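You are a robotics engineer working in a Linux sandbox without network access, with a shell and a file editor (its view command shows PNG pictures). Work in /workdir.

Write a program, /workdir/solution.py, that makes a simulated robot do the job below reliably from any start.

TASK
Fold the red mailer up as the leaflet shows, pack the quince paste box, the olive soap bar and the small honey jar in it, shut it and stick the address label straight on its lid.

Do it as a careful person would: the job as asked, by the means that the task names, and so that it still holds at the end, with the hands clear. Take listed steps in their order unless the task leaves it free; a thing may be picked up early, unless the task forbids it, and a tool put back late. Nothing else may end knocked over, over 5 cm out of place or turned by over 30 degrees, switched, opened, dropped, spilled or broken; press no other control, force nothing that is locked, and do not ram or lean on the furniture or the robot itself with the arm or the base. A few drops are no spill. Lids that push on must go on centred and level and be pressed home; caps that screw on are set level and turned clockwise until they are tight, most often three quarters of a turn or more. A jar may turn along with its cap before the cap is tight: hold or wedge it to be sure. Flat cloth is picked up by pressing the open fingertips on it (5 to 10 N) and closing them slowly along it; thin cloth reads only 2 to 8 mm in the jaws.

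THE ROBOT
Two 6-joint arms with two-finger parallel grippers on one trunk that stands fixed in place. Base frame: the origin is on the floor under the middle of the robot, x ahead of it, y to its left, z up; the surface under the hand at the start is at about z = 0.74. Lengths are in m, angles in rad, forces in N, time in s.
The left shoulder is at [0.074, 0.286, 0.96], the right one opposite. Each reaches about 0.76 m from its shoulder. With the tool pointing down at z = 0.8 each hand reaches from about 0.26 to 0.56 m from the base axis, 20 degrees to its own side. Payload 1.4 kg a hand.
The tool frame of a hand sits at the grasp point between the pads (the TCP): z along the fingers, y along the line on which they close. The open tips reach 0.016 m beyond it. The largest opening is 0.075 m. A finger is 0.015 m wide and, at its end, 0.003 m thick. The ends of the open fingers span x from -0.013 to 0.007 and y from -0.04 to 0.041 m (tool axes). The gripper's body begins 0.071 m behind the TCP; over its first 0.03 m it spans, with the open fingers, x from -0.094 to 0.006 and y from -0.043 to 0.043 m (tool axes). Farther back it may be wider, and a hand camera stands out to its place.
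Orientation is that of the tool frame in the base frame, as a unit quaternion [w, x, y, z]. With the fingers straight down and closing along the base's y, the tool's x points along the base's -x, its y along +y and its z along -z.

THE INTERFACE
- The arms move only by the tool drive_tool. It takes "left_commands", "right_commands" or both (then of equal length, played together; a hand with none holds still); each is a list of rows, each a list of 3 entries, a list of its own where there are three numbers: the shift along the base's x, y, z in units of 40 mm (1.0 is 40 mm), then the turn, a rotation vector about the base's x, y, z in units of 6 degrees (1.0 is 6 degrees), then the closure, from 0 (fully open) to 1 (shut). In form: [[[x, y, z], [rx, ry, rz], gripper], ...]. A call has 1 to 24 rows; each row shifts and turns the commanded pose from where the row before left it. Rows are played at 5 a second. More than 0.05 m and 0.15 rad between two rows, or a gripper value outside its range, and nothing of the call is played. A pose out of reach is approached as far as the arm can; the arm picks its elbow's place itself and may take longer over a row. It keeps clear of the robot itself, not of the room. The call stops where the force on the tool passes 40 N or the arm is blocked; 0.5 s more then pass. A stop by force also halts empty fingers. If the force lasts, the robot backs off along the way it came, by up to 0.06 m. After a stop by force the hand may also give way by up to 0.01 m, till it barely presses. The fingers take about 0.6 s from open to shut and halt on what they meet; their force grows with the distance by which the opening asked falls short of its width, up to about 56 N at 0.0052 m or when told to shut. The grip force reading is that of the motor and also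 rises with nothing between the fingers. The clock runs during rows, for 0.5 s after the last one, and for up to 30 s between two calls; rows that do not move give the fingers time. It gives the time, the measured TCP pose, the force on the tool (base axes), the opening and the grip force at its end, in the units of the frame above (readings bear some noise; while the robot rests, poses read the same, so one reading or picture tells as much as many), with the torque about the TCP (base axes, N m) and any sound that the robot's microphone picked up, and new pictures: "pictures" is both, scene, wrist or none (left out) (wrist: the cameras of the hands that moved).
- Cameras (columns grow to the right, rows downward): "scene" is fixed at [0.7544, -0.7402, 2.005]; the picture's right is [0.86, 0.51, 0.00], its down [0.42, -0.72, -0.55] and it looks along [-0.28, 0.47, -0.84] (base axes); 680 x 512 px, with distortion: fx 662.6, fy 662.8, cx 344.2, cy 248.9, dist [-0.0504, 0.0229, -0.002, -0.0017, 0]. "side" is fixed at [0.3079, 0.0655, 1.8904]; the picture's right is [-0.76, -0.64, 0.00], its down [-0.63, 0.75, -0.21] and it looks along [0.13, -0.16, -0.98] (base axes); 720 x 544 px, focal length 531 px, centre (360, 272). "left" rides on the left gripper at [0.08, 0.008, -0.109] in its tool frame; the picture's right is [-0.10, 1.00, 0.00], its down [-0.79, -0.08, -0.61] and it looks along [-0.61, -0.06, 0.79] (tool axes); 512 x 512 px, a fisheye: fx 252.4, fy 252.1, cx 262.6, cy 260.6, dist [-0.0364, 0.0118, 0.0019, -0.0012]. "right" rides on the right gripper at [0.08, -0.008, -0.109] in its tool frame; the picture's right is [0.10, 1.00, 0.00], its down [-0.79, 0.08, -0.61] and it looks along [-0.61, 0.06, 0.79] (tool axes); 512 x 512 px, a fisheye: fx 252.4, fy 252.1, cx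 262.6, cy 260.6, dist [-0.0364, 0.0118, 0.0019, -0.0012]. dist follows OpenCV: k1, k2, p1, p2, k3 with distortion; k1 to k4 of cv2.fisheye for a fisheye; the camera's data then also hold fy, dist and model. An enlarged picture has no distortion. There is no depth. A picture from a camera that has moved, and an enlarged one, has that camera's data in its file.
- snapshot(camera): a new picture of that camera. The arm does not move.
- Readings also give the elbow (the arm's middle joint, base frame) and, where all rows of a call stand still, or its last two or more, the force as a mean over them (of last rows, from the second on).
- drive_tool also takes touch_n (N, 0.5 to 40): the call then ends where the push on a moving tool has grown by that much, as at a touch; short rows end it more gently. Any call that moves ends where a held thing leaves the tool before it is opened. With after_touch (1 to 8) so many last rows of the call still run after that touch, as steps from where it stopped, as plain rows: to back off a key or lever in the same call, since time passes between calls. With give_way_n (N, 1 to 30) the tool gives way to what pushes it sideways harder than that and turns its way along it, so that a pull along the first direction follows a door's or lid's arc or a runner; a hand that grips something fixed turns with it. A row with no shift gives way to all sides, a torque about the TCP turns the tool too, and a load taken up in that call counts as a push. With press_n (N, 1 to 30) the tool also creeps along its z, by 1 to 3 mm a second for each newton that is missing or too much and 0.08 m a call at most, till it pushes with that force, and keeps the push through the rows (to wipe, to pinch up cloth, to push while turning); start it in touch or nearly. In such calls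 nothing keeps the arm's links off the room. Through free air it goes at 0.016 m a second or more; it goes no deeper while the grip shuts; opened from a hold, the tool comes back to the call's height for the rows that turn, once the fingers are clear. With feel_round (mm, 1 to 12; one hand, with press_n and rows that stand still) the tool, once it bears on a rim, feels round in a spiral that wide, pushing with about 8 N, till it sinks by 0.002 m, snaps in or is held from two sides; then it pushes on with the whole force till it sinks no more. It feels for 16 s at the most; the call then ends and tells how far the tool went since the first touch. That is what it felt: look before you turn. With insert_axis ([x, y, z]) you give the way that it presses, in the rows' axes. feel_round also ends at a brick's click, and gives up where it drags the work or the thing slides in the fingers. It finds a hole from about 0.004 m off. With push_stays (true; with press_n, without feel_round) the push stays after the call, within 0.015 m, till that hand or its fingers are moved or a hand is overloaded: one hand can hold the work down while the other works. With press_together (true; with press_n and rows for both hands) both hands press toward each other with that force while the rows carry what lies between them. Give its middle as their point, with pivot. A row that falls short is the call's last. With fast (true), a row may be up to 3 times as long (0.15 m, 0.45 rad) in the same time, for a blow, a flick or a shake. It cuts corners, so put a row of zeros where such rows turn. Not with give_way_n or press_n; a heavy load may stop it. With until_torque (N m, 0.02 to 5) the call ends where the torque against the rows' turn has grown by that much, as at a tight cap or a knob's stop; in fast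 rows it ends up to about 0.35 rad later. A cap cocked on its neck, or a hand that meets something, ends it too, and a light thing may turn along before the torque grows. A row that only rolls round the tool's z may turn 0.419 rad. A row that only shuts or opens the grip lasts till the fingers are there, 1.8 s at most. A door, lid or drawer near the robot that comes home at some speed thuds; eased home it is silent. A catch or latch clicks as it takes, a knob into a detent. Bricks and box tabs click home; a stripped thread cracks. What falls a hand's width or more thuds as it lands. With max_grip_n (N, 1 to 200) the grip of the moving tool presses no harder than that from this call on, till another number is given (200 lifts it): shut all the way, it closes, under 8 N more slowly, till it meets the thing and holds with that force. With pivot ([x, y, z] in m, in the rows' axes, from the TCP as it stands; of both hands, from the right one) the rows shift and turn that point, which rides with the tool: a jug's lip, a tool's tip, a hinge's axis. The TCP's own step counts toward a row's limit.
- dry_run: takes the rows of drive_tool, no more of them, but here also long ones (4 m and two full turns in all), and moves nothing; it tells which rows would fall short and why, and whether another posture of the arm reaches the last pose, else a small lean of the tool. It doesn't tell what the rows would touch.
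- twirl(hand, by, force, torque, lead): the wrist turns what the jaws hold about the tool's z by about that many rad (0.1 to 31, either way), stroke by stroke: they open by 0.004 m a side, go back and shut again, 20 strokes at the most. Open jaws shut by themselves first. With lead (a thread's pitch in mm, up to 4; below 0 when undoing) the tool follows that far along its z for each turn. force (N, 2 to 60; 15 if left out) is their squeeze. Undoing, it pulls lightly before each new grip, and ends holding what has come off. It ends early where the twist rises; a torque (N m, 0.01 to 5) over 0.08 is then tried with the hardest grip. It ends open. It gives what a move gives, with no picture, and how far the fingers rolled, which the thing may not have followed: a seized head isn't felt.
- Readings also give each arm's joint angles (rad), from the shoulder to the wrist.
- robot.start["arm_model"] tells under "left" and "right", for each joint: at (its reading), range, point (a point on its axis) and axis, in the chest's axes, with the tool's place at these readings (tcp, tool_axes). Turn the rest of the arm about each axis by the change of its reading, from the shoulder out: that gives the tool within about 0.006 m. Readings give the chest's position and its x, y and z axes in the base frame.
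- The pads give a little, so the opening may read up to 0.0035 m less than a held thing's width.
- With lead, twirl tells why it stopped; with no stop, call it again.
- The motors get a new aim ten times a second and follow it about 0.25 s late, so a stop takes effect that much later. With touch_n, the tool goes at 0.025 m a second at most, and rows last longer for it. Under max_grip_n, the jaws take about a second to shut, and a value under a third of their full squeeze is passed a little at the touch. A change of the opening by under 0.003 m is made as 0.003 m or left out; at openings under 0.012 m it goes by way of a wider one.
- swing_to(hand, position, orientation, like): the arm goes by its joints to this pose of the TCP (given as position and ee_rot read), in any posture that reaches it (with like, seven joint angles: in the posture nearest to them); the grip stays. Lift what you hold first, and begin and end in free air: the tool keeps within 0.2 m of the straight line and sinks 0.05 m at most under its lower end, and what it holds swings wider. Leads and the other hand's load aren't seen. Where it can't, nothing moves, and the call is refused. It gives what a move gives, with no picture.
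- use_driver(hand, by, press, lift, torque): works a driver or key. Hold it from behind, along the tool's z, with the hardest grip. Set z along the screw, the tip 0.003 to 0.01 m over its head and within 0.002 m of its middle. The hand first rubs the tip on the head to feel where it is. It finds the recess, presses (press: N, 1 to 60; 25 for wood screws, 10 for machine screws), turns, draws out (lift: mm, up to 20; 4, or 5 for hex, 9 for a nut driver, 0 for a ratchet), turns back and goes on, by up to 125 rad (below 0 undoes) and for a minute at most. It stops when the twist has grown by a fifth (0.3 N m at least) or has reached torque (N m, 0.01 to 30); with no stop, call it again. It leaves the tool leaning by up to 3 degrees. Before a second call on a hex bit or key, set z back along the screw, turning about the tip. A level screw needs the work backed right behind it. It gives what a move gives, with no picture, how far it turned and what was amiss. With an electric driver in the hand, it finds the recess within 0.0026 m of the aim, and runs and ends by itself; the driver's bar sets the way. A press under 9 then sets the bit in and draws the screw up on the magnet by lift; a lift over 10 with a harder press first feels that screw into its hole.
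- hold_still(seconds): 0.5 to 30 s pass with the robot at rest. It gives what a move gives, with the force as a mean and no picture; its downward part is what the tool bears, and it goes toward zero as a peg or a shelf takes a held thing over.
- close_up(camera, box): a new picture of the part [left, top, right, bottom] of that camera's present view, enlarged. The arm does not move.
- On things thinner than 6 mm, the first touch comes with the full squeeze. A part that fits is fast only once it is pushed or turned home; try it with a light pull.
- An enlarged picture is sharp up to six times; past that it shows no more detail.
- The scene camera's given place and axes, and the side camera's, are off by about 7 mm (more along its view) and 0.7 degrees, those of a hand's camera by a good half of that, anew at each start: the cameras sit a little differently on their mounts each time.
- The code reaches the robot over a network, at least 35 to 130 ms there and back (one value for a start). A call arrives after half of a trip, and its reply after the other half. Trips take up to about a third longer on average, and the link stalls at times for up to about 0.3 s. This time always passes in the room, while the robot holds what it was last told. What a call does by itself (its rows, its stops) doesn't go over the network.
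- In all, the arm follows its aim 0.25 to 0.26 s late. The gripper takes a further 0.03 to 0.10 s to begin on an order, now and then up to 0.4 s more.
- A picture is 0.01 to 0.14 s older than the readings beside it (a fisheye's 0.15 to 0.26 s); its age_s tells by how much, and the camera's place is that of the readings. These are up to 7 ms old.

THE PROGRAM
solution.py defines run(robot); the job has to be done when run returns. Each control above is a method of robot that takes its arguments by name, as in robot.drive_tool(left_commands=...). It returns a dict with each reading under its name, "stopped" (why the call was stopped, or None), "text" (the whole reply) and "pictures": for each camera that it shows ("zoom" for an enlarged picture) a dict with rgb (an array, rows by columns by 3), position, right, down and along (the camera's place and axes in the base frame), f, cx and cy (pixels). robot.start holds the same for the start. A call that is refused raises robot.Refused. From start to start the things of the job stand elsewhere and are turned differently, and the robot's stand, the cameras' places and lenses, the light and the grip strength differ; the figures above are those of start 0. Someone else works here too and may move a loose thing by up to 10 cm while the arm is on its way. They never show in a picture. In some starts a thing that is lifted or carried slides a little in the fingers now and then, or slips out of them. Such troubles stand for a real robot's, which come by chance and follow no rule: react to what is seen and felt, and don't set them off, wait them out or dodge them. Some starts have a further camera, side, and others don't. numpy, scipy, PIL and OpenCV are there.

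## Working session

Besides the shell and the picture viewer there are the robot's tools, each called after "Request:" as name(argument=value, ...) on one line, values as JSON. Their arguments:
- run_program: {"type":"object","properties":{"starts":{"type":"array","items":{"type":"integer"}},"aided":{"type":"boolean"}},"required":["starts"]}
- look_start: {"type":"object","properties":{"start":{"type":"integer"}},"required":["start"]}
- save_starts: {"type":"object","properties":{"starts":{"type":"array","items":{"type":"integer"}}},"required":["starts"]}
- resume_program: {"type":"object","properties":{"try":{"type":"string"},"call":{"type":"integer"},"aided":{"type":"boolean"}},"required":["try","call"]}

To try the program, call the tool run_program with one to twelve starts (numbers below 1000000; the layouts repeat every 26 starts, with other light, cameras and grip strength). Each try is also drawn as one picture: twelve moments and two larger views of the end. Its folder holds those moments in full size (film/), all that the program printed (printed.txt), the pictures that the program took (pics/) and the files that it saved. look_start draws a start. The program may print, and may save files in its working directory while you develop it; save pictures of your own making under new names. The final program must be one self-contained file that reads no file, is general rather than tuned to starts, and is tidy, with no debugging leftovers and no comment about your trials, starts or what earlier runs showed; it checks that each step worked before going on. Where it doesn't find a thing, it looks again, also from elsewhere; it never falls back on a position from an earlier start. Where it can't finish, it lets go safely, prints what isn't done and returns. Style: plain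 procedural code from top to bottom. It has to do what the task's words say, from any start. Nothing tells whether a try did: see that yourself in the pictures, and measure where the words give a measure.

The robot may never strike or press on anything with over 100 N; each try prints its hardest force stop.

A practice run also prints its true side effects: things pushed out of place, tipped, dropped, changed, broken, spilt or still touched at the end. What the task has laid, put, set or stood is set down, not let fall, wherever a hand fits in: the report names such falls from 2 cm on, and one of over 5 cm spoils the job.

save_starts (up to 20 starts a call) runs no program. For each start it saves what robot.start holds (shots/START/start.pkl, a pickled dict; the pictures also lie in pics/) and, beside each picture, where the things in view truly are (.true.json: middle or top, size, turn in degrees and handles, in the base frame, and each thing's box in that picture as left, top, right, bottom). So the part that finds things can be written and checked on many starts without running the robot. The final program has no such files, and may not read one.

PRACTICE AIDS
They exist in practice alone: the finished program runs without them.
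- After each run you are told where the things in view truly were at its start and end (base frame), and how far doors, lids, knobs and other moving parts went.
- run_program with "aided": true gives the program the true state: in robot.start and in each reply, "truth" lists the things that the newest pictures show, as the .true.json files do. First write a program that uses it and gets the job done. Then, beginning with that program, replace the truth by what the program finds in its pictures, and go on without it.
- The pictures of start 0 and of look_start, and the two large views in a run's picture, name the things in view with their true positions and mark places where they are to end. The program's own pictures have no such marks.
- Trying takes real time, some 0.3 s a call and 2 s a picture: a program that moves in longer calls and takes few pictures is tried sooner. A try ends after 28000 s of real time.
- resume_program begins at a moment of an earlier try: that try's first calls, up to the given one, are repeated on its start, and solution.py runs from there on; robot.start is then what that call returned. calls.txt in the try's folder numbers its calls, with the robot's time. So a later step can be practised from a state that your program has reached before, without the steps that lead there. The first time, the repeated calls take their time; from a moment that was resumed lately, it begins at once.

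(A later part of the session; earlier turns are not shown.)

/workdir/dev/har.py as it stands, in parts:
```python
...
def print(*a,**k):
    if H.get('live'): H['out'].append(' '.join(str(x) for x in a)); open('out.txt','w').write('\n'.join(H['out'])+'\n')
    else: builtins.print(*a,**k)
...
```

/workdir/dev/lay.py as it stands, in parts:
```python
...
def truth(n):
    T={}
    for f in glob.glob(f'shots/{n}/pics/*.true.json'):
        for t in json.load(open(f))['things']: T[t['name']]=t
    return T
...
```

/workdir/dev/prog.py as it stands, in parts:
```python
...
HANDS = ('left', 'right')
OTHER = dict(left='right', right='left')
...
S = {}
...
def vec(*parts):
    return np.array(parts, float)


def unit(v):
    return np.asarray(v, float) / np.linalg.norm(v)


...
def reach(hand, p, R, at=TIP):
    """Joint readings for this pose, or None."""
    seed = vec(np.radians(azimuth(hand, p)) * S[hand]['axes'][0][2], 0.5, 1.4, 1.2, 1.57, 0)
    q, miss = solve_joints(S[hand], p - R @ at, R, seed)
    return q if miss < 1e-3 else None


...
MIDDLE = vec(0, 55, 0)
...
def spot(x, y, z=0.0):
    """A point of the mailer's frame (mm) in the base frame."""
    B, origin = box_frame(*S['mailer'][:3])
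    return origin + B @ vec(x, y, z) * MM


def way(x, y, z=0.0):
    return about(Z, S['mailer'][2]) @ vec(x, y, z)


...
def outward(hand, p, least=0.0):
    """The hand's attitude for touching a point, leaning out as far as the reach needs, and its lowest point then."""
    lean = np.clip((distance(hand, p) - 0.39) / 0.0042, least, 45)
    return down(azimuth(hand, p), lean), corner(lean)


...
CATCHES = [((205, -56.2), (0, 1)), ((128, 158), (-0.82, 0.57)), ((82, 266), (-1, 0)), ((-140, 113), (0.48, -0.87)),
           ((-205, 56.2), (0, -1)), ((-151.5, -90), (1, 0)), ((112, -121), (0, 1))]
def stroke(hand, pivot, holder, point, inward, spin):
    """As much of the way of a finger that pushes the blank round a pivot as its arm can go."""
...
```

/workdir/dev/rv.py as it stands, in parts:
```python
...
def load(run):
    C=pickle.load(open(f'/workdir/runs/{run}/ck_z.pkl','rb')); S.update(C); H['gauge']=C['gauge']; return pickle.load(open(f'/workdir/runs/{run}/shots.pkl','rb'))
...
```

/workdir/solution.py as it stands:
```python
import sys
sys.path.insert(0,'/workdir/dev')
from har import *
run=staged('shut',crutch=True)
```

```bash
cd /workdir; cat src/c_flat.py src/d_goods.py src/h_run.py
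```

```text
# ---------------------------------------------------------------- learning the arms' errors from the flat blank

MIDDLE = vec(0, 55, 0)
JOINT_NOISE = vec(1, 1, 1, 2.5, 2.5, 2.5) * 1e-3


def box_frame(x, y, yaw):
    return about(Z, yaw), vec(x, y, TABLE)


def spot(x, y, z=0.0):
    """A point of the mailer's frame (mm) in the base frame."""
    B, origin = box_frame(*S['mailer'][:3])
    return origin + B @ vec(x, y, z) * MM


def way(x, y, z=0.0):
    return about(Z, S['mailer'][2]) @ vec(x, y, z)


def held(yaw=0.0, lean=0.0, roll=0.0):
    return down(S['mailer'][2] + yaw, lean, roll)


def gaze(target, R, far):
    """The way point from which the hand's camera sees a target from so far, clear of the fingers."""
    return way_point(target - R @ (far * unit(vec(-0.15, 0, 1)) + EYE - TIP), R, 0)


def viewpoints(hand, target, count):
    """Safe poses from which the hand sees the target, as unlike each other as can be, in a short order."""
    points, angles = [], []
    for yaw in azimuth(hand, target) + vec(-80, -40, 0, 40, 80):
        for lean, roll, far in [(l, r, f) for l in (0, 20, 40) for r in (-40, 0, 40) for f in (0.28, 0.36)]:
            point = gaze(target, down(yaw, lean, roll), far)
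            if point['p'][2] > 0.87 and 0.25 < point['p'][0] < 0.58 and margin(hand, point['p'], point['R']) > 10:
                q = reach(hand, point['p'], point['R'])
                if clearance(hand, q) > 0.08:
                    points.append(point)
                    angles.append(q)
    if len(points) < count:
        raise Trouble('the blank cannot be seen from enough sides')
    gaps = np.linalg.norm(np.array(angles)[:, None] - angles, axis=2)
    chosen = [gaps.sum(1).argmin()]
    while len(chosen) < count:
        chosen.append(gaps[chosen].min(0).argmax())
    tour = chosen[:1]
    while len(tour) < count:
        tour.append(min(set(chosen) - set(tour), key=lambda i: gaps[tour[-1], i]))
    return [points[i] for i in tour]


def sighting(view):
    """Where a hand's camera stood relative to the flat blank, or None if it did not see it well."""
    steps = np.r_[0.02, 0.02, 4, np.zeros(len(NAMES) - 1)]
    state = climb(outline_score([view]), S['mailer'], steps)[0]
    fit = fit_mailer([view], state, 0 * state, (14, 9, 5, 3, 2, 2), (0.02, 0.1))
    if fit['fitting'] < 110 or fit['share'] < 0.75:
        return None
    B, origin = box_frame(*state[:3])
    real = fit['views'][0]
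    points, axes = chain(S[view['arm']], view['q'])[2:]
    sway = np.vstack([cross(axes, view['p'] - points).T, axes.T]) * JOINT_NOISE
    doubt = fit['doubt'][-6:, -6:] + sway @ sway.T + np.diag([0.0004] * 3 + [0.001] * 3) ** 2
    return dict({key: view[key] for key in ('arm', 'q', 'way', 'mount')}, p=B.T @ (real['p'] - origin), R=B.T @ real['R'],
                weight=np.linalg.inv(np.linalg.cholesky(doubt)))


def fit_errors(rounds):
    """Fits both arms' errors and the blank's place in each round of sightings. Returns the misfit of the last round."""
    def misfits(v):
        parts = []
        for sightings, place in zip(rounds, v[36:].reshape(-1, 3)):
            B, origin = box_frame(*place)
            for seen in sightings:
                p, R = camera_pose(seen, v[18 * HANDS.index(seen['arm']):][:18])
                parts.append(seen['weight'] @ np.r_[p - origin - B @ seen['p'], turn_of(R @ (B @ seen['R']).T)])
        return np.r_[(v[:36] - np.tile(USUAL_ERRORS, 2)) / np.tile(ERROR_SPREAD, 2), np.ravel(parts)]

    start = np.r_[S['left']['errors'], S['right']['errors'], np.ravel(S['places'] + [S['mailer'][:3]])]
    scale = np.r_[ERROR_SPREAD, ERROR_SPREAD, [0.01, 0.01, 1] * len(rounds)]
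    result = least_squares(misfits, start, x_scale=scale, max_nfev=8)
    result = least_squares(misfits, result.x, x_scale=scale, loss='soft_l1', f_scale=2.5, max_nfev=8)
    return result.x, np.sqrt((result.fun[-6 * len(rounds[-1]):].reshape(-1, 6) ** 2).mean(1))


def stand_by(*hands):
    go_to({hand: way_point(vec(0.27, -0.42 * OUT[hand], 0.97), down(-30 * OUT[hand]), 0) for hand in hands})


def find_blank():
    """Looks for the flat blank with one camera after another."""
    for camera in 'scene', 'left', 'right':
        if camera in HANDS:
            go_to({camera: gaze(vec(0.43, -0.05 * OUT[camera], TABLE), down(40 * OUT[camera], 25), 0.45)}, rest=2)
        view = photograph(camera)
        if camera in HANDS:
            stand_by(camera)
        state = search_blank([view])
        fit = fit_mailer([view], state, 0 * state, (12, 8, 5, 3, 2, 2), (0.02, 0.05))
        if fit['fitting'] > 100 and fit['share'] > 0.7:
            S['mailer'] = state
            return
    raise Trouble('the flat mailer is not found')


def calibrate(count):
    """Photographs the flat blank from many poses of both hands, and learns from that where the hands really are."""
    for _ in range(3):
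        stand_by(*HANDS)
        find_blank()
        sightings = []
        for hand in HANDS:
            for point in viewpoints(hand, spot(*MIDDLE), count):
                go_to({hand: point}, rest=2)
                sightings.append(sighting(photograph(hand)))
            stand_by(hand)
        sightings = [seen for seen in sightings if seen]
        if min(sum(seen['arm'] == hand for seen in sightings) for hand in HANDS) < count - 2:
            continue
        fitted, misfit = fit_errors(S['rounds'] + [sightings])
        if (misfit > 2.5).sum() > 1:
            continue
        S['rounds'].append(sightings)
        S['places'] = list(fitted[36:].reshape(-1, 3))
        S['mailer'][:3] = fitted[-3:]
        for hand, errors in zip(HANDS, fitted[:36].reshape(2, 18)):
            S[hand]['errors'] = errors
            S[hand]['goal'] = true_chain(S[hand], S[hand]['aim'])[:2]
        return
    raise Trouble('the arms could not be calibrated on the blank')


def begin(robot):
    S.clear()
    S.update(robot=robot, reading=robot.start, rounds=[], places=[], things={}, holder=None, locked=[], packed=[])
    for hand in HANDS:
        S[hand] = new_arm(robot.start, hand)


# ---------------------------------------------------------------- room on the table

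# The room that each thing takes up about its place (mm): the label's is its own and its feeder's.
BLOCKS = {QUINCE: [((-35, -23, 0), (35, 23, 18))], SOAP: [((-33, -21, 0), (33, 21, 18))], JAR: [((-22, -22, 0), (22, 22, 38))],
          LABEL: [((-43, -30, 70), (0, 30, 78)), ((-19, -60, 0), (99, 60, 78))]}
# For each stage: where the mailer lies, the farthest it may move left, a disc (y, radius) and an oblong that must be clear.
ROOMS = dict(flat=((0.4, 0.0), 0.09, (0.055, 0.285), ((-0.03, -0.255), (0.125, 0.365))),
             ears=((0.465, 0.04), 0.12, (0, 0.25), ((-0.05, -0.275), (0.09, 0.295))),
             wall=((0.465, 0.04), 0.2, (0, 0), ((-0.05, -0.37), (0.09, 0))),
             shut=((0.425, 0.02), 0.06, (0, 0.2), ((-0.12, -0.23), (0.06, 0.25))))


def room_gap(stage, where, points):
    """How far points lie outside the room that a stage of the work needs."""
    (ahead, radius), (low, high) = ROOMS[stage][2:]
    local = points[:, :2] - where
    return min((np.linalg.norm(local - (0, ahead), axis=1) - radius).min(), np.maximum(low - local, local - high).max(1).min())


def plan_stages():
    """Chooses for each stage where the mailer is to lie, clear of the label's feeder."""
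    x, y, yaw = S['things'][LABEL]
    outline = np.vstack([along_outline(oblong(*(high - low)[:2]) + (low + high) / 2, 15)[0] for low, high in np.array(BLOCKS[LABEL])])
    outline = outline * MM @ about(Z, yaw).T + vec(x, y, 0)
    S['stages'] = {}
    for stage, (where, limit, *_) in ROOMS.items():
        where = vec(*where)
        while room_gap(stage, where, outline) < 0.02 and where[1] < limit:
            where[1] += 0.005
        S['stages'][stage] = where


def in_the_way(name, place, grown=0.0):
    return any(room_gap(stage, where, footprint(name, place, grown)) < 0.005 for stage, where in S['stages'].items())


def gap_to_others(name, points):
    """How near points come to the other things on the table."""
    gaps = [1.0]
    for other, (x, y, yaw) in S['things'].items():
        local = (points - vec(x, y, TABLE)) @ about(Z, yaw) / MM
        for low, high in BLOCKS[other] if other != name else ():
            gaps.append(np.linalg.norm(np.maximum(np.maximum(low - local, local - high), 0), axis=1).min() * MM)
    return min(gaps)


def hand_points(point):
    """Points on the fingers, the body and the camera of a hand at a way point."""
    half, levels = 37.5 * (1 - point['grip']), vec(-71, -55, -40, 14)
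    fingers = [(x, side * (half + np.interp(z, levels, (22, 20, 15, 3))), z) for z in range(-70, 15, 12)
               for x in np.linspace(np.interp(z, levels, (-100, -97, -60, -9)), 6, 4) for side in (-1, 1)]
    body = [(x, y, -71) for x in (-94, -44, 6) for y in (-60, 0, 60)]
    camera = [(x, y, z) for x in (62, 100) for y in (-22, 22) for z in (-100, -140)]
    return point['p'] + (np.array(fingers + body + camera) * MM - point['at']) @ point['R'].T


def ease(hand, name, *points):
    """The room (degrees or mm) that way points leave to the arm's joints and to things but this one; below 0: too little."""
    room = min(12, min(gap_to_others(name, hand_points(point)) for point in points) / MM - 7)
    for point in points:
        if room >= 0:
            room = min(room, margin(hand, point['p'], point['R'], point['at']) - 3)
    return room


# ---------------------------------------------------------------- finding and handling the goods

GOODS = {QUINCE: dict(slot=(-43, 4, 90), lean=32, opening=75, squeeze=8, reads=44),
         SOAP: dict(slot=(26, -19, 0), lean=10, opening=75, squeeze=8, reads=42),
         JAR: dict(slot=(37, 29, 90), lean=40, opening=62, squeeze=14, reads=36)}
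SURVEYS = (0.44, 0.33), (0.33, 0.38), (0.58, 0.3), (0.42, 0.05)


def top_of(name, place):
    return vec(place[0], place[1], TABLE + THINGS[name]['levels'][-1] * MM)


def look_at(hand, target, far):
    """A picture of a point, from about so far."""
    points = [gaze(target, down(azimuth(hand, target) + yaw, lean), far + more)
              for more in (0, 0.06, 0.12) for lean in (15, 0, 30, 45, -15, -30) for yaw in (0, -40, 40)]
    for point in points:
        if ease(hand, None, point) > 1:
            go_to({hand: point}, rest=2)
            return photograph(hand)
    return photograph(hand)


def find(name):
    """Looks for a thing where it was last seen, then all over its side of the table, and measures it from near by."""
    hand = THINGS[name]['hand']
    for survey in (None,) + SURVEYS * 2:
        place = S['things'].get(name)
        if survey:
            near = vec(survey[0], -survey[1] * OUT[hand], TABLE)
            place = seek(look_at(hand, near, 0.42), name, near, 0.3)
        for _ in range(2):
            if place is not None:
                before, place = place, seek(look_at(hand, top_of(name, place), 0.21), name, place, 0.12)
                if place is not None and np.linalg.norm((place - before)[:2]) < 0.03:
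                    S['things'][name] = place
                    return place
    raise Trouble(f'the {name} is not found')


def grasp_point(name, place, lean, height=0.0, opening=None):
    """The hand at a thing, or so many mm over it, with its back toward the place's bearing."""
    level = max(4, THINGS[name]['levels'][-1] - 24) + height
    p = vec(*(place[:2] - 0.003 * heading(place[2])), TABLE + level * MM)
    return way_point(p, down(place[2], lean), closure(GOODS[name]['opening'] if opening is None else opening), 0 * Z, corner(lean))


def grasp_ease(name, place, lean):
    return ease(THINGS[name]['hand'], name, grasp_point(name, place, lean), grasp_point(name, place, lean, 60))


def choose_grasp(name, place, leans):
    """The hand's bearing and lean for picking a thing up, or None."""
    if name == JAR:
        yaws = [(azimuth('right', top_of(name, place)) + skew, abs(skew) / 30) for skew in range(-105, 106, 15)]
    else:
        yaws = [(place[2] + end + skew, abs(skew) / 2) for end in (0, 180) for skew in (0, -10, 10, -20, 20)]
    options = [(grasp_ease(name, vec(*place[:2], yaw), lean), cost + lean / 30, yaw, lean) for yaw, cost in yaws for lean in leans]
    options = [(room - cost, yaw, lean) for room, cost, yaw, lean in options if room >= 0]
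    return max(options)[1:] if options else None


def holds(name):
    return abs(width(THINGS[name]['hand']) / MM - GOODS[name]['reads'] - 1.5) < 7


def pick_up(name, leans):
    """Lifts a thing a little. Returns the hand's lean, or None if no grasp with such a lean reaches it."""
    hand = THINGS[name]['hand']
    for _ in range(5):
        place = find(name)
        grasp = choose_grasp(name, place, leans)
        if grasp is None:
            return None
        yaw, lean = grasp
        go_to({hand: grasp_point(name, vec(*place[:2], yaw), lean, 60)}, rest=2)
        seen = seek(photograph(hand), name, place, 0.03)
        if seen is None or np.linalg.norm((seen - place)[:2]) > 0.012 or abs(wrap(seen[2] - place[2], 180)) > 8:
            continue
        at = lambda height, opening=None: grasp_point(name, vec(*seen[:2], yaw), lean, height, opening)
        follow({hand: [at(THINGS[name]['levels'][-1] * 0.4 + 20)]}, rest=0)
        settle(hand)
        follow({hand: [at(0)]}, speed=0.06)
        follow({hand: [at(0, 0)]}, rest=4, max_grip_n=GOODS[name]['squeeze'])
        if holds(name):
            follow({hand: [at(25, 0)]}, speed=0.08)
            if holds(name):
                return lean
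        follow({hand: [way_point(grip=at(0)['grip']), at(70)]}, max_grip_n=200)
    raise Trouble(f'the {name} cannot be picked up')


def set_down(name, place, lean, floor=0.0):
    """Lowers the held thing from close over a place, lets it go and lifts the hand off it."""
    hand = THINGS[name]['hand']
    at = lambda height, opening=0: grasp_point(name, place, lean, floor + height, opening)
    settle(hand)
    follow({hand: [at(0), {**at(0), 'push': -1.5 * Z}]}, speed=0.04, rest=2, carrying=True)
    opening = THINGS[name]['size'][1] + 11
    follow({hand: [at(0, opening)]}, rest=2, max_grip_n=200)
    follow({hand: [at(45, opening)]}, rest=0)


def choose_parking(name, lean):
    """A free place for the held thing, out of the way, where the grasp for packing reaches it."""
    hand, now = THINGS[name]['hand'], S['things'][name]
    nearest = min([0.375] + [place[0] for other, place in S['things'].items() if other != LABEL])
    places = [vec(x, -y * OUT[hand], yaw * OUT[hand]) for x in np.arange(nearest, 0.59, 0.025)
              for y in np.arange(0.3, 0.49 if hand == 'left' else 0.55, 0.02) for yaw in (0, -30, -60, 30)]
    places.sort(key=lambda place: np.linalg.norm((place - now)[:2]) + abs(place[2]) / 600)
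    for least in 6, 0:
        for place in places:
            if not in_the_way(name, place, 8) and gap_to_others(name, footprint(name, place)) > 0.035 and \
                    min(grasp_ease(name, place, lean), grasp_ease(name, place, GOODS[name]['lean'])) >= least:
                return place
    raise Trouble(f'there is no free place for the {name}')


def outward(hand, p, least=0.0):
    """The hand's attitude for touching a point, leaning out as far as the reach needs, and its lowest point then."""
    lean = np.clip((distance(hand, p) - 0.39) / 0.0042, least, 45)
    return down(azimuth(hand, p), lean), corner(lean)


def press_on(hand, p, R, press, at=TIP, height=0.06):
    """Brings the shut fingers down on a point and keeps pressing."""
    travel(hand, p + height * Z, R, 1, at)
    follow({hand: [way_point(p + lift * Z, at=at) for lift in (0.015, 0.005, 0)] + [way_point(push=-press * Z, at=at)]})


def slide(hand, p, shift):
    """Presses on a flat thing at a point and draws it along; the fingers slip, so they go farther."""
    end = p + 1.4 * shift
    R, at = outward(hand, max(p, end, key=lambda point: distance(hand, point)))
    press_on(hand, p, R, 4, at)
    follow({hand: [way_point(push=2.2 * unit(shift) - 4 * Z, at=at), way_point(end, at=at)]}, speed=0.08)
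    follow({hand: [way_point(tip(hand, at), push=0 * Z, at=at), way_point(tip(hand, at) + 0.06 * Z, at=at)]}, rest=0)


def park(name):
    """Moves a thing out of the way, to where it is easy to take."""
    hand = THINGS[name]['hand']
    lean = pick_up(name, (0, 15, 30, 45))
    start = top_of(name, S['things'][name])
    if lean is None:
        return slide(hand, start, 0.06 * unit(vec(0.4, -0.36 * OUT[hand], start[2]) - start))
    place = choose_parking(name, lean)
    between = np.linspace(vec(*start[:2], TABLE + 0.06), vec(*place[:2], TABLE + 0.06), 20)
    height = 25 if gap_to_others(name, between) > 0.1 or hand == 'left' else 100
    follow({hand: [way_point(tip(hand) + (height - 25) * MM * Z)]}, rest=0, carrying=True)
    follow({hand: route(hand, grasp_point(name, place, lean, height, 0)) + [grasp_point(name, place, lean, 20, 0)]}, rest=0,
           carrying=True)
    set_down(name, place, lean)
    S['things'][name] = place


# ---------------------------------------------------------------- the job

def clear_the_table():
    for name in THINGS:
        find(name)
        stand_by(THINGS[name]['hand'])
    plan_stages()
    for name in GOODS:
        persist(f'the {name} stays in the way', lambda: not in_the_way(name, S['things'][name]), park, name)
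        stow(THINGS[name]['hand'])
    observe()


def raise_walls():
    persist('the blank does not come to lie ready', blank_ready, move_blank, tries=12)
    persist('the back wall does not stand', lambda: angle('back') > 80, raise_back_wall)
    persist('the front wall does not stand', lambda: angle('front') > 80, raise_front_wall)


def turn_in_ears():
    persist('the mailer does not turn round', lambda: lies_at('ears'), carry, 'ears')
    for hand in HANDS:
        persist(f'the {hand} flap does not come off the table', lambda: angle(hand + ' inner') > 7, bend_inner_wall, hand)
    for hand in 'right', 'left':
        persist(f'the {hand} ears do not stay in', lambda: ears_in(hand), fold_ears, hand)


def lock_sides():
    for hand in HANDS:
        persist(f'the {hand} wall does not lock', lambda: hand in S['locked'], fold_side, hand, tries=2)
        stage = 'wall' if hand == 'left' else 'shut'
        persist('the box does not come to its place', lambda: lies_at(stage), carry, stage)


def pack_goods():
    for name in GOODS:
        persist(f'the {name} is not in the box', lambda: name in S['packed'], pack, name, tries=6)


def shut_box():
    for hand in HANDS:
        persist(f'the {hand} wing does not stay bent', lambda: angle(hand + ' wing') > 55, crease_wing, hand)
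    persist('the tuck flap does not stay bent', lambda: angle('tuck') > 45, crease_tuck)
    persist('the wings do not go in', lambda: gape() < 62, enter_wings)
    persist('the lid does not shut', lambda: gape() < 5, shut_lid)
```

```bash
cd /workdir; cat dev/har.py dev/lg.py; ls runs | tail -12; cat runs/079_start2/out.txt | cut -c1-220 | head -80
```

```text
"""dev harness around prog.py"""
import pickle,time,sys,functools,traceback,glob,os,builtins
import numpy as np, cv2
import prog as P
from prog import *
np.set_printoptions(precision=1,suppress=True,linewidth=220)
SHORT=dict(zip(['front','back','left front ear','right front ear','left back ear','right back ear','left outer','left top','left inner','right outer','right top','right inner','lid','left wing','right wing','tuck'],'F B lf rf lb rb LO LT LI RO RT RI lid lw rw tk'.split()))
TRUE=dict(zip(SHORT,['front wall','back wall','left front ear','right front ear','left back ear','right back ear','left outer wall','left wall top','left inner wall','right outer wall','right wall top','right inner wall','lid','left lid wing','right lid wing','tuck flap']))
H={'shots':[],'log':[],'out':[]}
def print(*a,**k):
    if H.get('live'): H['out'].append(' '.join(str(x) for x in a)); open('out.txt','w').write('\n'.join(H['out'])+'\n')
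    else: builtins.print(*a,**k)
class Spy:
    def __init__(s,robot,n0=0): s._r=robot; s.n=n0; s.start=robot.start; s.Refused=robot.Refused; s.truth={}; s.t0=time.time(); s.note(robot.start)
    def note(s,r):
        for t in r.pop('truth',[]): s.truth[t['name'].replace('red mailer ','')]=dict(t,n=s.n)
    def __getattr__(s,k):
        f=getattr(s._r,k)
        def g(**a):
            r=f(**a); s.n+=1; s.note(r)
            if k=='snapshot': H['picture']=r['pictures'][a['camera']]
            if r.get('stopped'): print('  !! call',s.n,where(),r['stopped'][:110])
            for line in r.get('text','').split('\n'):
                if 'out of reach' in line and k!='dry_run': print('  !! call',s.n,where(),line[:200])
                elif k in('drive_tool','hold_still') and not line.startswith(('left','right','chest','time','stopped')) and line.strip(): print('  ~~ call',s.n,where(),line[:100])
            if k=='drive_tool': H['log'].append((s.n,where(),r['time_s'],{h:(true_chain(S[h],np.array(r[h+'_joint angles'])[JOINTS])[0]-aimed(h)[0],r[h+'_gripper_width']) for h in HANDS},true_text(),r.get('left_joint angles'),r.get('right_joint angles')))
            return r
        return g
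PLUMB={'g','send','follow','move','go_to','travel','settle','photograph','wrapped','<listcomp>','<dictcomp>','where','attempt','<lambda>','shot'}
def where():
    fr=[f for f in traceback.extract_stack() if f.filename.endswith(('prog.py','solution.py')) and f.name not in PLUMB]
    return f'{fr[-1].name}:{fr[-1].lineno}' if fr else ''
def true_state():
    T=S['robot'].truth; m=T.get('red mailer'); x=np.full(19,np.nan)
    if not m: return x
    x[:3]=*m['centre'][:2],m['yaw']
    for k,v in TRUE.items():
        if v in T and T[v]['n']>=m['n']-1: x[SLOT[k]]=T[v]['now']
    return x
def angle_text(x): return ' '.join(f'{v}={x[SLOT[k]]:.0f}' for k,v in SHORT.items() if abs(x[SLOT[k]])>.5)
def true_text():
    x=true_state(); return '' if np.isnan(x[0]) else f'[{x[0]*1000:.0f} {x[1]*1000:.0f} {x[2]:.0f}] '+angle_text(x)
def ck(name):
    d={k:v for k,v in S.items() if k!='robot'}; d['n']=S['robot'].n; d['gauge']=H.get('gauge')
    d['stage']=name; pickle.dump(d,open(f'ck_{name}.pkl','wb')); print(f'== ck {name} call {d["n"]} t={S["reading"].get("time_s")} real={time.time()-S["robot"].t0:.0f}',flush=True)
def hook(name,after):
    f=getattr(P,name)
    @functools.wraps(f)
    def wrapped(*a,**k):
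        r=f(*a,**k); after(r,*a,**k); return r
    setattr(P,name,wrapped)
def keep(view,camera):
    H['shots'].append(dict(n=S['robot'].n,tag=where(),camera=camera,picture=H['picture'],meta={k:view[k] for k in('arm','q','way','mount','p','R') if k in view},truth=dict(S['robot'].truth),true=true_state(),belief=S.get('mailer',np.zeros(19)).copy(),arm={k:np.copy(S[camera][k]) for k in('aim','trim','way','sent','errors')} if camera in HANDS else None))
hook('photograph',keep)
def main(f,resume=None):
    def run(robot):
        H['shots'].clear(); H['log'].clear()
        if resume:
            d=pickle.load(open(resume,'rb')); S.clear(); S.update(d); H['gauge']=d.get('gauge'); S['robot']=Spy(robot,d['n'])
            if 'left_position' in robot.start: S['reading']={**S['reading'],**robot.start}
        else: P.begin(Spy(robot))
        try: f(S['robot'])
        except Exception as e: print(''.join(traceback.format_tb(e.__traceback__)[-3:]),repr(e))
        finally:
            pickle.dump(H['shots'],open('shots.pkl','wb')); pickle.dump(H['log'],open('log.pkl','wb')); ck('z')
    return run
def load_view(s):
    v=new_view(s['picture']); v.update(s['meta']); return v

def to_belief(x):
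    b,t=H['gauge']; dy=wrap(b[2]-t[2]); x=x.copy(); x[:2]=b[:2]+(about(Z,dy)@vec(*(x[:2]-t[:2]),0))[:2]; x[2]+=dy; return x
def caller():
    return '/'.join(f.name for f in traceback.extract_stack() if f.filename.endswith('prog.py') and f.name not in PLUMB|{'persist','observe','measure_mailer'})[-40:]
def measured(fit,views,state,slots,wide=False):
    H['shots'][-1]['asked']=(len(views),state.copy(),list(slots),wide)
    t=true_state(); s=f'{S["robot"].n} {caller().split("/",1)[-1]} n{fit["fitting"]} {fit["share"]:.2f}'
    if np.isnan(t[0]) or H.get('gauge') is None: return print(s,f'<{fit["state"][0]*1000:.0f} {fit["state"][1]*1000:.0f} {fit["state"][2]:.0f}>',angle_text(fit['state']))
    t=to_belief(t); e=fit['state']-t; e[2]=wrap(e[2])
    print(s,f'e({e[0]*1000:.0f} {e[1]*1000:.0f} {e[2]:.1f})',' '.join(f'{v}{e[SLOT[k]]:+.0f}' for k,v in SHORT.items() if abs(e[SLOT[k]])>3.5),short_true())
    if H.get('crutch'):
        bad=np.abs(e)>np.r_[.008,.008,3,[7]*16]
        if bad.any() or fit['share']<=.55: print('   crutch'); fit['state']=np.where(np.isnan(t),state,t); fit['state'][2]=state[2]+wrap(t[2]-state[2]); fit['share']=1; fit['fitting']=200
def short_true():
    x=true_state(); old=H.get('last',np.zeros(19)); ch=np.abs(x-old)>1.5; H['last']=np.where(ch,x,old)
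    return f'[{x[0]*1000:.0f} {x[1]*1000:.0f} {x[2]:.0f}] '+' '.join(f'{v}={x[SLOT[k]]:.0f}' for k,v in SHORT.items() if ch[SLOT[k]])
hook('measure_mailer',measured)
def found(place,name):
    t=S['robot'].truth.get(name); s=f'{S["robot"].n} found {name[:6]} {place*[1000,1000,1]}'
    if t and H.get('gauge') is not None:
        e=place-to_belief(vec(*t['centre'][:2],t['yaw']+90*(name==LABEL))); s+=f' e({e[0]*1000:.0f} {e[1]*1000:.0f} {wrap(e[2],180)*(name!=JAR):.1f})'
    print(s)
hook('find',found)
def gauge(r,*a):
    t=true_state()
    if not np.isnan(t[0]): H['gauge']=S['mailer'][:3].copy(),t[:3]; print('gauge',(H['gauge'][0]-t[:3])*[1000,1000,1])
hook('calibrate',gauge)
hook('back_off',lambda r:print('  back_off',caller()))
hook('lift_edge',lambda r,*a:r or print('  edge missed'))
STAGES=[('cal',lambda:P.calibrate(9))]+[(k,lambda f=f:getattr(P,f)()) for k,f in dict(clear='clear_the_table',walls='raise_walls',ears='turn_in_ears',sides='lock_sides',packed='pack_goods',shut='shut_box',label='stick_label').items()]
def staged(until='label',crutch=False,extra=None):
    def run(robot):
        H.update(shots=[],log=[],out=[],live=True,crutch=crutch,gauge=None); names=[k for k,_ in STAGES]; first=0
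        if robot.start.get('time_s',0)>0:
            for f in sorted(glob.glob('/workdir/runs/*/ck_*.pkl'),reverse=True)[:600]:
                d=pickle.load(open(f,'rb'))
                if d.get('stage') in names and all(d['reading'].get(k)==robot.start.get(k) for k in('time_s','left_joint angles','right_joint angles')): break
            else: builtins.print('no checkpoint',robot.start.get('time_s')); return
            S.clear(); S.update(d); H['gauge']=d['gauge']; S['robot']=Spy(robot,d['n']); first=names.index(d['stage'])+1; print('resumed',f)
        else: P.begin(Spy(robot))
        try:
            for k,f in STAGES[first:names.index(until)+1]: f(); ck(k)
            if extra: extra()
            builtins.print('done',until)
        except Exception as e:
            print(''.join(traceback.format_tb(e.__traceback__)[-3:]),repr(e)); builtins.print(repr(e))
        finally:
            pickle.dump(H['shots'],open('shots.pkl','wb')); pickle.dump(H['log'],open('log.pkl','wb')); ck('z')
    return run
"""lg.py run first last [keys]: tips in the true box frame and true angles, call by call"""
import sys,pickle,re; sys.path.insert(0,'/workdir/dev')
from har import *
run=sys.argv[1]; C=pickle.load(open(f'/workdir/runs/{run}/ck_z.pkl','rb')); S.update(C); H['gauge']=C['gauge']; keys=sys.argv[4].split(',') if len(sys.argv)>4 else None; old={}; oq={}
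for l in pickle.load(open(f'/workdir/runs/{run}/log.pkl','rb')):
    if int(sys.argv[2])<=l[0]<=int(sys.argv[3]):
        m=re.match(r'\[(.*)\] ?(.*)',l[4]); x=vec(*map(float,m[1].split()))*[MM,MM,1]; B,o=box_frame(*to_belief(x)); s=''
        for h,q in zip(HANDS,l[5:7]):
            p,R=true_chain(S[h],np.array(q)[JOINTS])[:2]; t=B.T@(p+R@TIP-o)*1000
            if t[2]<170 and np.abs(t-oq.get(h,1e3)).max()>1.5:
                oq[h]=t; s+=f' {h[0]}({t[0]:.0f} {t[1]:.0f} {t[2]:.0f})'
                if l[3]: e=B.T@l[3][h][0]*1000; s+=f'e({e[0]:.0f} {e[1]:.0f} {e[2]:.0f})w{l[3][h][1]*1000:.0f}'
        A=dict(a.split('=') for a in m[2].split()); A['box']=m[1]
        print(l[0],l[1].split(':')[0][:10]+s,' '.join(f'{k}={v}' for k,v in A.items() if v!='nan' and old.get(k)!=v and (not keys or k in keys))); old.update({k:v for k,v in A.items() if v!='nan'})
076_start3
076_start6
076_start9
077_start13
077_start6
078_start13
079_start0
079_start12
079_start16
079_start2
079_start6
079_start9
gauge [-6.1  3.3 -0. ]
== ck cal call 43 t=92.0 real=113
47 found quince [346.9 357.3  87.8] e(-0 -0 0.8)
52 found olive  [599.8 268.1 -76.5] e(-1 -0 -0.5)
59 found small  [ 275.1 -373.9    0. ] e(1 -4 -0.0)
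64 found addres [ 622.1 -256.9  -17.2] e(2 1 0.8)
67 found quince [347.1 356.6  87. ] e(-0 -1 0.0)
84 found olive  [599.9 268.1 -76.5] e(-1 -0 -0.5)
106 clear_the_table n456 0.96 e(0 0 0.1)  [468 -72 74] 
== ck clear call 107 t=213.3 real=229
114 move_blank n454 0.97 e(0 0 0.7)  [460 -13 74] 
122 move_blank n450 0.96 e(-1 -1 0.1)  [458 18 75] 
132 move_blank n438 0.99 e(-0 0 1.0)  [430 1 40] 
142 move_blank n443 0.99 e(-0 -0 1.0)  [426 -6 36] 
152 move_blank n442 0.98 e(-0 0 0.4)  [423 -12 33] 
  !! call 157 turn_blank:1205 stopped in row 5 (right hand): the force on the tool passed its limit at 40 N (the readings are from after the
  ~~ call 157 turn_blank:1205 stops so far: 1, the hardest at 40 N
  ~~ call 158 back_off:1152 stops so far: 1, the hardest at 40 N
  ~~ call 159 back_off:1155 stops so far: 1, the hardest at 40 N
  ~~ call 160 back_off:1155 stops so far: 1, the hardest at 40 N
  ~~ call 161 back_off:1152 stops so far: 1, the hardest at 40 N
  ~~ call 162 back_off:1155 stops so far: 1, the hardest at 40 N
  ~~ call 163 back_off:1155 stops so far: 1, the hardest at 40 N
  ~~ call 164 stow:385 stops so far: 1, the hardest at 40 N
  back_off raise_walls
  ~~ call 165 observe:1136 stops so far: 1, the hardest at 40 N
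167 raise_walls n439 0.98 e(-1 0 0.3)  [419 -14 32] 
  ~~ call 168 stow:385 stops so far: 1, the hardest at 40 N
  ~~ call 169 press_on:1062 stops so far: 1, the hardest at 40 N
  ~~ call 170 press_on:1063 stops so far: 1, the hardest at 40 N
  ~~ call 171 turn_blank:1204 stops so far: 1, the hardest at 40 N
  !! call 172 turn_blank:1205 stopped in row 5 (right hand): the force on the tool passed its limit at 40 N (the readings are from after the
  ~~ call 172 turn_blank:1205 stops so far: 2, the hardest at 40 N
  ~~ call 173 back_off:1152 stops so far: 2, the hardest at 40 N
  ~~ call 174 back_off:1155 stops so far: 2, the hardest at 40 N
  ~~ call 175 back_off:1155 stops so far: 2, the hardest at 40 N
  ~~ call 176 back_off:1152 stops so far: 2, the hardest at 40 N
  ~~ call 177 back_off:1155 stops so far: 2, the hardest at 40 N
  ~~ call 178 back_off:1155 stops so far: 2, the hardest at 40 N
  ~~ call 179 stow:385 stops so far: 2, the hardest at 40 N
  back_off raise_walls
  ~~ call 180 observe:1136 stops so far: 2, the hardest at 40 N
182 raise_walls n437 0.98 e(-1 -1 0.6)  [416 -15 31] 
  ~~ call 183 stow:385 stops so far: 2, the hardest at 40 N
  ~~ call 184 press_on:1062 stops so far: 2, the hardest at 40 N
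  ~~ call 185 press_on:1063 stops so far: 2, the hardest at 40 N
  ~~ call 186 turn_blank:1204 stops so far: 2, the hardest at 40 N
  ~~ call 187 turn_blank:1205 stops so far: 2, the hardest at 40 N
  ~~ call 188 turn_blank:1206 stops so far: 2, the hardest at 40 N
  ~~ call 189 turn_blank:1208 stops so far: 2, the hardest at 40 N
  ~~ call 190 observe:1136 stops so far: 2, the hardest at 40 N
192 move_blank n443 0.97 e(-0 1 0.2)  [409 -26 25] 
  ~~ call 193 stow:385 stops so far: 2, the hardest at 40 N
  ~~ call 194 press_on:1062 stops so far: 2, the hardest at 40 N
  ~~ call 195 press_on:1063 stops so far: 2, the hardest at 40 N
  ~~ call 196 slide:1071 stops so far: 2, the hardest at 40 N
  ~~ call 197 slide:1072 stops so far: 2, the hardest at 40 N
  ~~ call 198 observe:1136 stops so far: 2, the hardest at 40 N
200 move_blank n449 0.98 e(-1 0 0.1)  [422 -10 25] 
  ~~ call 201 stow:385 stops so far: 2, the hardest at 40 N
  ~~ call 202 press_on:1062 stops so far: 2, the hardest at 40 N
  ~~ call 203 press_on:1063 stops so far: 2, the hardest at 40 N
  ~~ call 204 turn_blank:1204 stops so far: 2, the hardest at 40 N
  ~~ call 205 turn_blank:1205 stops so far: 2, the hardest at 40 N
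  ~~ call 206 turn_blank:1206 stops so far: 2, the hardest at 40 N
  ~~ call 207 turn_blank:1208 stops so far: 2, the hardest at 40 N
  ~~ call 208 observe:1136 stops so far: 2, the hardest at 40 N
210 move_blank n452 0.98 e(-0 0 0.9)  [413 -18 19] 
  ~~ call 211 stow:385 stops so far: 2, the hardest at 40 N
  ~~ call 212 press_on:1062 stops so far: 2, the hardest at 40 N
  ~~ call 213 press_on:1063 stops so far: 2, the hardest at 40 N
  ~~ call 214 turn_blank:1204 stops so far: 2, the hardest at 40 N
  ~~ call 215 turn_blank:1205 stops so far: 2, the hardest at 40 N
  ~~ call 216 turn_blank:1206 stops so far: 2, the hardest at 40 N
  ~~ call 217 turn_blank:1208 stops so far: 2, the hardest at 40 N
  ~~ call 218 observe:1136 stops so far: 2, the hardest at 40 N
220 move_blank n461 0.96 e(-1 1 0.8)  [410 -26 15] 
  ~~ call 221 stow:385 stops so far: 2, the hardest at 40 N
  ~~ call 222 press_on:1062 stops so far: 2, the hardest at 40 N
  ~~ call 223 press_on:1063 stops so far: 2, the hardest at 40 N
```

```bash
cd /workdir; sed -i "s/not line.startswith(('left','right','chest','time','stopped'))/not line.startswith(('left','right','chest','time','stopped','stops so'))/" dev/har.py; for s in 9 12 16; do echo == $s; grep -v "stops so far" runs/079_start$s/out.txt | grep -v found | cut -c1-130 | head -30; done; python3 dev/lg.py 079_start2 123 160 box
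```

```text
== 9
gauge [-7.3 -0.6 -0.5]
== ck cal call 42 t=91.2 real=106
104 clear_the_table n454 0.94 e(-0 -0 -0.1)  [554 -1 65] 
== ck clear call 105 t=198.2 real=212
112 move_blank n454 0.97 e(-1 -0 0.8)  [491 23 64] 
120 move_blank n448 0.94 e(0 -0 0.1)  [469 30 65] 
130 move_blank n435 0.98 e(-1 0 0.1)  [447 21 39] 
140 move_blank n438 0.98 e(0 0 0.3)  [447 18 38] 
  !! call 145 turn_blank:1205 stopped in row 5 (right hand): the force on the tool passed its limit at 40 N (the readings are from
  back_off raise_walls
154 raise_walls n433 0.98 e(-1 -1 0.5)  [444 17 37] 
164 move_blank n440 0.98 e(-0 -0 1.0)  [445 15 36] 
  !! call 169 turn_blank:1205 stopped in row 5 (right hand): the force on the tool passed its limit at 40 N (the readings are from
  back_off raise_walls
179 raise_walls n428 0.98 e(-0 -1 0.4)  [438 12 35] 
189 move_blank n440 0.98 e(0 0 1.0)  [438 10 34] 
199 move_blank n440 0.97 e(-0 1 0.4)  [436 3 31] 
209 move_blank n444 0.96 e(0 -0 1.1)  [432 -4 26] 
219 move_blank n443 0.95 e(-0 -0 0.1)  [429 -13 22] 
229 move_blank n440 0.94 e(-0 0 0.9)  [424 -19 17] 
  File "/workdir/dev/har.py", line 99, in <lambda>
    STAGES=[('cal',lambda:P.calibrate(9))]+[(k,lambda f=f:getattr(P,f)()) for k,f in dict(clear='clear_the_table',walls='raise_wal
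                                                          ~~~~~~~~~~~~^^
  File "/workdir/dev/prog.py", line 1762, in raise_walls
    persist('the blank does not come to lie ready', blank_ready, move_blank, tries=12)
    ~~~~~~~^^^^^^^^^^^^^^^^^^^^^^^^^^^^^^^^^^^^^^^^^^^^^^^^^^^^^^^^^^^^^^^^^^^^^^^^^^^
  File "/workdir/dev/prog.py", line 1170, in persist
    raise Trouble(what)
 Trouble('the blank does not come to lie ready')
== ck z call 230 t=469.6 real=541
== 12
gauge [-6.4  1.9  0.3]
== ck cal call 44 t=96.3 real=114
107 clear_the_table n457 0.99 e(0 1 0.0)  [482 -40 130] 
== ck clear call 108 t=205.3 real=215
115 move_blank n440 0.98 e(1 0 0.0)  [480 16 129] 
123 move_blank n445 0.98 e(0 1 0.1)  [458 82 128] 
134 move_blank n43 0.09 e(-78 -83 -125.5)  [465 66 110] 
   crutch
  !! call 139 turn_blank:1205 stopped in row 5 (right hand): the force on the tool passed its limit at 40 N (the readings are from
  back_off raise_walls
149 raise_walls n452 0.96 e(0 1 -0.1)  [461 65 109] 
  !! call 154 turn_blank:1205 stopped in row 5 (right hand): the force on the tool passed its limit at 40 N (the readings are from
  back_off raise_walls
164 raise_walls n449 0.96 e(0 0 0.2)  [458 64 108] 
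  !! call 167 press_on:1063 stopped in row 5 (left hand): the force on the tool passed its limit at 40 N (the readings are from af
  back_off raise_walls
177 raise_walls n454 0.96 e(0 1 0.2)  [458 63 108] 
  !! call 184 turn_blank:1206 stopped in row 4 (right hand): the force on the tool passed its limit at 40 N (the readings are from
  back_off raise_walls
194 raise_walls n438 0.97 e(0 0 0.2)  [456 46 97] 
202 move_blank n441 0.97 e(0 1 -0.7)  [461 66 98] 
213 move_blank n440 0.99 e(-0 2 -0.1)  [427 26 43] 
223 move_blank n447 1.00 e(0 1 -0.3)  [428 20 41] 
233 move_blank n442 0.99 e(0 1 -0.5)  [428 15 39] 
243 move_blank n443 0.99 e(-1 1 0.0)  [428 10 36] 
  File "/workdir/dev/har.py", line 99, in <lambda>
    STAGES=[('cal',lambda:P.calibrate(9))]+[(k,lambda f=f:getattr(P,f)()) for k,f in dict(clear='clear_the_table',walls='raise_wal
                                                          ~~~~~~~~~~~~^^
  File "/workdir/dev/prog.py", line 1762, in raise_walls
    persist('the blank does not come to lie ready', blank_ready, move_blank, tries=12)
== 16
gauge [-4.6  1.5  0. ]
== ck cal call 47 t=102.6 real=129
113 clear_the_table n400 0.95 e(0 -0 -0.0)  [391 -14 126] 
== ck clear call 114 t=212.3 real=239
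121 move_blank n448 0.97 e(-1 -0 0.6)  [437 56 125] 
129 move_blank n451 0.99 e(-0 0 0.5)  [449 75 125] 
140 move_blank n34 0.07 e(-79 -81 -121.2)  [453 57 108] 
   crutch
151 move_blank n443 0.99 e(-1 0 0.1)  [417 11 43] 
161 move_blank n450 0.98 e(-1 0 1.0)  [413 2 37] 
171 move_blank n455 0.98 e(-1 1 1.0)  [410 -6 33] 
  !! call 176 turn_blank:1205 stopped in row 5 (right hand): the force on the tool passed its limit at 40 N (the readings are from
  back_off raise_walls
186 raise_walls n453 0.98 e(-1 0 0.7)  [404 -8 32] 
194 move_blank n461 0.99 e(-0 -0 -0.0)  [432 3 33] 
204 move_blank n465 0.98 e(-1 1 0.1)  [429 -6 28] 
214 move_blank n466 0.97 e(-1 1 0.7)  [426 -16 22] 
224 move_blank n471 0.99 e(-0 1 0.8)  [423 -23 18] 
  !! call 229 turn_blank:1205 stopped in row 5 (right hand): the force on the tool passed its limit at 40 N (the readings are from
  back_off raise_walls
239 raise_walls n470 0.96 e(-1 0 0.1)  [422 -24 18] 
  File "/workdir/dev/har.py", line 99, in <lambda>
    STAGES=[('cal',lambda:P.calibrate(9))]+[(k,lambda f=f:getattr(P,f)()) for k,f in dict(clear='clear_the_table',walls='raise_wal
                                                          ~~~~~~~~~~~~^^
  File "/workdir/dev/prog.py", line 1762, in raise_walls
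    persist('the blank does not come to lie ready', blank_ready, move_blank, tries=12)
    ~~~~~~~^^^^^^^^^^^^^^^^^^^^^^^^^^^^^^^^^^^^^^^^^^^^^^^^^^^^^^^^^^^^^^^^^^^^^^^^^^^
  File "/workdir/dev/prog.py", line 1170, in persist
    raise Trouble(what)
 Trouble('the blank does not come to lie ready')
123 stow box=458 18 75
124 press_on l(-5 53 64)e(1 4 -3)w0 
125 press_on l(-6 53 8)e(0 3 1)w0 
126 turn_blank r(-110 -144 56)e(-1 6 -4)w0 box=458 17 75
127 turn_blank r(-111 -144 4)e(-2 6 4)w0 
128 turn_blank l(-3 35 7)e(-2 2 1)w0 r(-172 -61 3)e(20 -15 3)w0 box=431 1 41
129 turn_blank l(-1 23 78)e(0 -9 2)w0 r(-189 -51 72)e(3 -2 1)w0 box=430 1 40
130 observe 
133 stow 
134 press_on l(-4 57 65)e(-2 9 -2)w0 
135 press_on l(-4 53 7)e(-2 5 0)w0 
136 turn_blank r(179 -81 57)e(-5 2 -3)w0 
137 turn_blank r(179 -81 4)e(-6 2 5)w0 
138 turn_blank l(-1 54 7)e(-3 2 -0)w0 r(56 -136 6)e(11 14 5)w0 box=426 -6 36
139 turn_blank l(3 41 81)e(1 -9 5)w0 r(49 -149 71)e(5 1 0)w0 
140 observe 
143 stow 
144 press_on l(-2 54 63)e(-1 6 -4)w0 
145 press_on l(-4 57 7)e(-2 7 0)w0 box=427 -7 36
146 turn_blank r(181 -82 60)e(-3 0 -1)w0 
147 turn_blank r(180 -81 4)e(-4 1 4)w0 
148 turn_blank l(-1 55 8)e(-2 4 1)w0 r(67 -133 6)e(12 14 5)w0 box=423 -12 33
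149 turn_blank l(4 41 80)e(2 -10 4)w0 r(57 -147 72)e(3 1 1)w0 
150 observe 
153 stow 
154 press_on l(-2 54 64)e(-1 6 -3)w0 
155 press_on l(-2 53 7)e(-1 4 0)w0 box=424 -13 33
156 turn_blank r(179 -82 57)e(-4 1 -3)w0 
157 turn_blank l(-1 53 8)e(-1 3 2)w0 r(178 -83 7)e(-4 1 7)w0 
158 back_off 
159 back_off l(-11 80 61)e(-0 -1 0)w0 box=424 -12 33
160 back_off 
```

```bash
cd /workdir; cat > dev/o2.py <<'E'
import sys,pickle; sys.path.insert(0,'/workdir/dev')
from har import *
C=pickle.load(open('/workdir/runs/079_start2/ck_clear.pkl','rb')); S.update(C)
for yaw in list(range(170,0,-20))+[-10,-30,-60]:
    S['mailer'][:3]=0,0,yaw; S['mailer'][:2]=vec(0.4,0.055)-spot(*MIDDLE)[:2]
    spin=np.clip(-yaw,-60,60); s=f'{yaw}: '
    for hand in HANDS:
        pivot,mirror=spot(*MIDDLE),vec(np.sign(spin),1,1)
        R,at=outward(OTHER[hand],pivot,30); holder=reach(OTHER[hand],pivot,R,at)
        for i,(point,inward) in enumerate(CATCHES):
            p=stroke(hand,pivot,holder,spot(*vec(*point,0)*mirror),way(*vec(*inward,0)*mirror),spin)
            if len(p)>1: s+=f' {hand[0]}{i}:{p[-1][3]:.0f}deg lean{np.degrees(np.arcsin(-p[0][1][2,0])):.0f}-{np.degrees(np.arcsin(-p[-1][1][2,0])):.0f} in{p[0][2]@unit(p[0][1][:,0]*[1,1,0]):.1f}/{p[-1][2]@unit(p[-1][1][:,0]*[1,1,0]):.1f} |'
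    print(s)
E
python3 dev/o2.py; python3 dev/lg.py 079_start12 124 131 box;  python3 dev/lg.py 079_start12 165 168 box; python3 dev/lg.py 079_start12 203 210 box; python3 - <<'E'
import sys; sys.path.insert(0,'/workdir/dev')
import lay
print([round(lay.truth(n)['red mailer']['yaw']) for n in range(20)])
E
```

```text
170:  l0:-13deg lean45-45 in-0.1/0.0 | l6:-33deg lean24-45 in-0.0/0.4 | r1:-40deg lean28-2 in1.0/0.7 | r2:-47deg lean5--0 in0.9/-0.1 |
150:  l6:-13deg lean37-45 in0.3/0.4 | r0:-60deg lean45-21 in0.9/1.0 | r1:-20deg lean15-2 in0.9/0.7 | r2:-27deg lean-0--0 in0.6/-0.1 |
130:  r0:-60deg lean45-2 in1.0/0.8 |
110:  l5:-53deg lean8-45 in-0.4/0.2 | r0:-60deg lean40--0 in1.0/0.5 | r6:-60deg lean45-11 in1.0/0.5 |
90:  l5:-33deg lean25-45 in-0.2/0.2 | r0:-60deg lean21--0 in1.0/-0.1 | r6:-60deg lean44--0 in0.9/0.1 |
70:  l5:-13deg lean38-45 in0.1/0.2 | r0:-40deg lean2--0 in0.8/-0.1 | r6:-60deg lean28--0 in0.7/-0.4 |
50:  r0:-19deg lean-0--0 in0.5/-0.0 | r6:-44deg lean11--0 in0.5/-0.5 |
30:  l3:-24deg lean14-27 in-0.3/0.1 | r5:-30deg lean45-36 in1.0/0.9 | r6:-24deg lean-0--0 in0.1/-0.5 |
10:  l3:-5deg lean25-28 in0.0/0.1 | r5:-10deg lean43-36 in1.0/0.9 |
-10:  l1:10deg lean30-25 in0.9/1.0 | l2:10deg lean18-9 in1.0/1.0 | r0:10deg lean41-45 in-0.5/-0.4 | r6:10deg lean14-22 in-0.5/-0.4 |
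-30:  l2:30deg lean34-9 in0.9/1.0 |
-60:  l2:60deg lean45-9 in0.8/1.0 | r1:7deg lean43-45 in-0.6/-0.5 |
124 stow box=458 82 128
125 press_on l(-0 61 62)e(7 7 -5)w0 
126 press_on l(-2 60 7)e(5 5 0)w0 
127 turn_blank r(-203 -87 61)e(-2 3 1)w0 
128 turn_blank r(-201 -84 5)e(-0 6 6)w0 
129 turn_blank l(-2 58 7)e(2 9 0)w0 r(-176 186 4)e(-88 -78 3)w0 box=458 73 123
130 turn_blank l(-6 58 7)e(1 7 0)w0 r(-140 222 4)e(-3 -20 3)w0 box=465 67 110
131 turn_blank l(-13 51 76)e(-7 1 0)w0 r(-137 238 71)e(-1 -5 1)w0 box=465 66 110
165 stow box=458 64 108
166 press_on l(-3 59 60)e(4 7 -7)w0 
167 press_on l(-2 59 9)e(4 7 3)w0 box=458 63 108
168 back_off 
203 stow box=461 66 98
204 press_on l(0 58 62)e(6 7 -5)w0 
205 press_on l(-0 57 7)e(4 5 1)w0 box=462 65 98
206 turn_blank r(-111 -145 57)e(-2 5 -3)w0 
207 turn_blank r(-110 -146 6)e(-1 3 6)w0 
208 turn_blank l(4 39 7)e(-5 2 0)w0 r(-162 -60 4)e(34 -64 3)w0 box=436 25 54
209 turn_blank l(3 34 7)e(-4 3 1)w0 box=428 27 45
210 turn_blank l(6 23 76)e(-1 -7 1)w0 r(-189 -45 69)e(0 -6 -1)w0 box=427 26 43
[24, -92, 74, -80, -39, -96, -84, 87, 87, 65, 135, 132, 130, -169, -51, 118, 126, -175, -123, -99]
```

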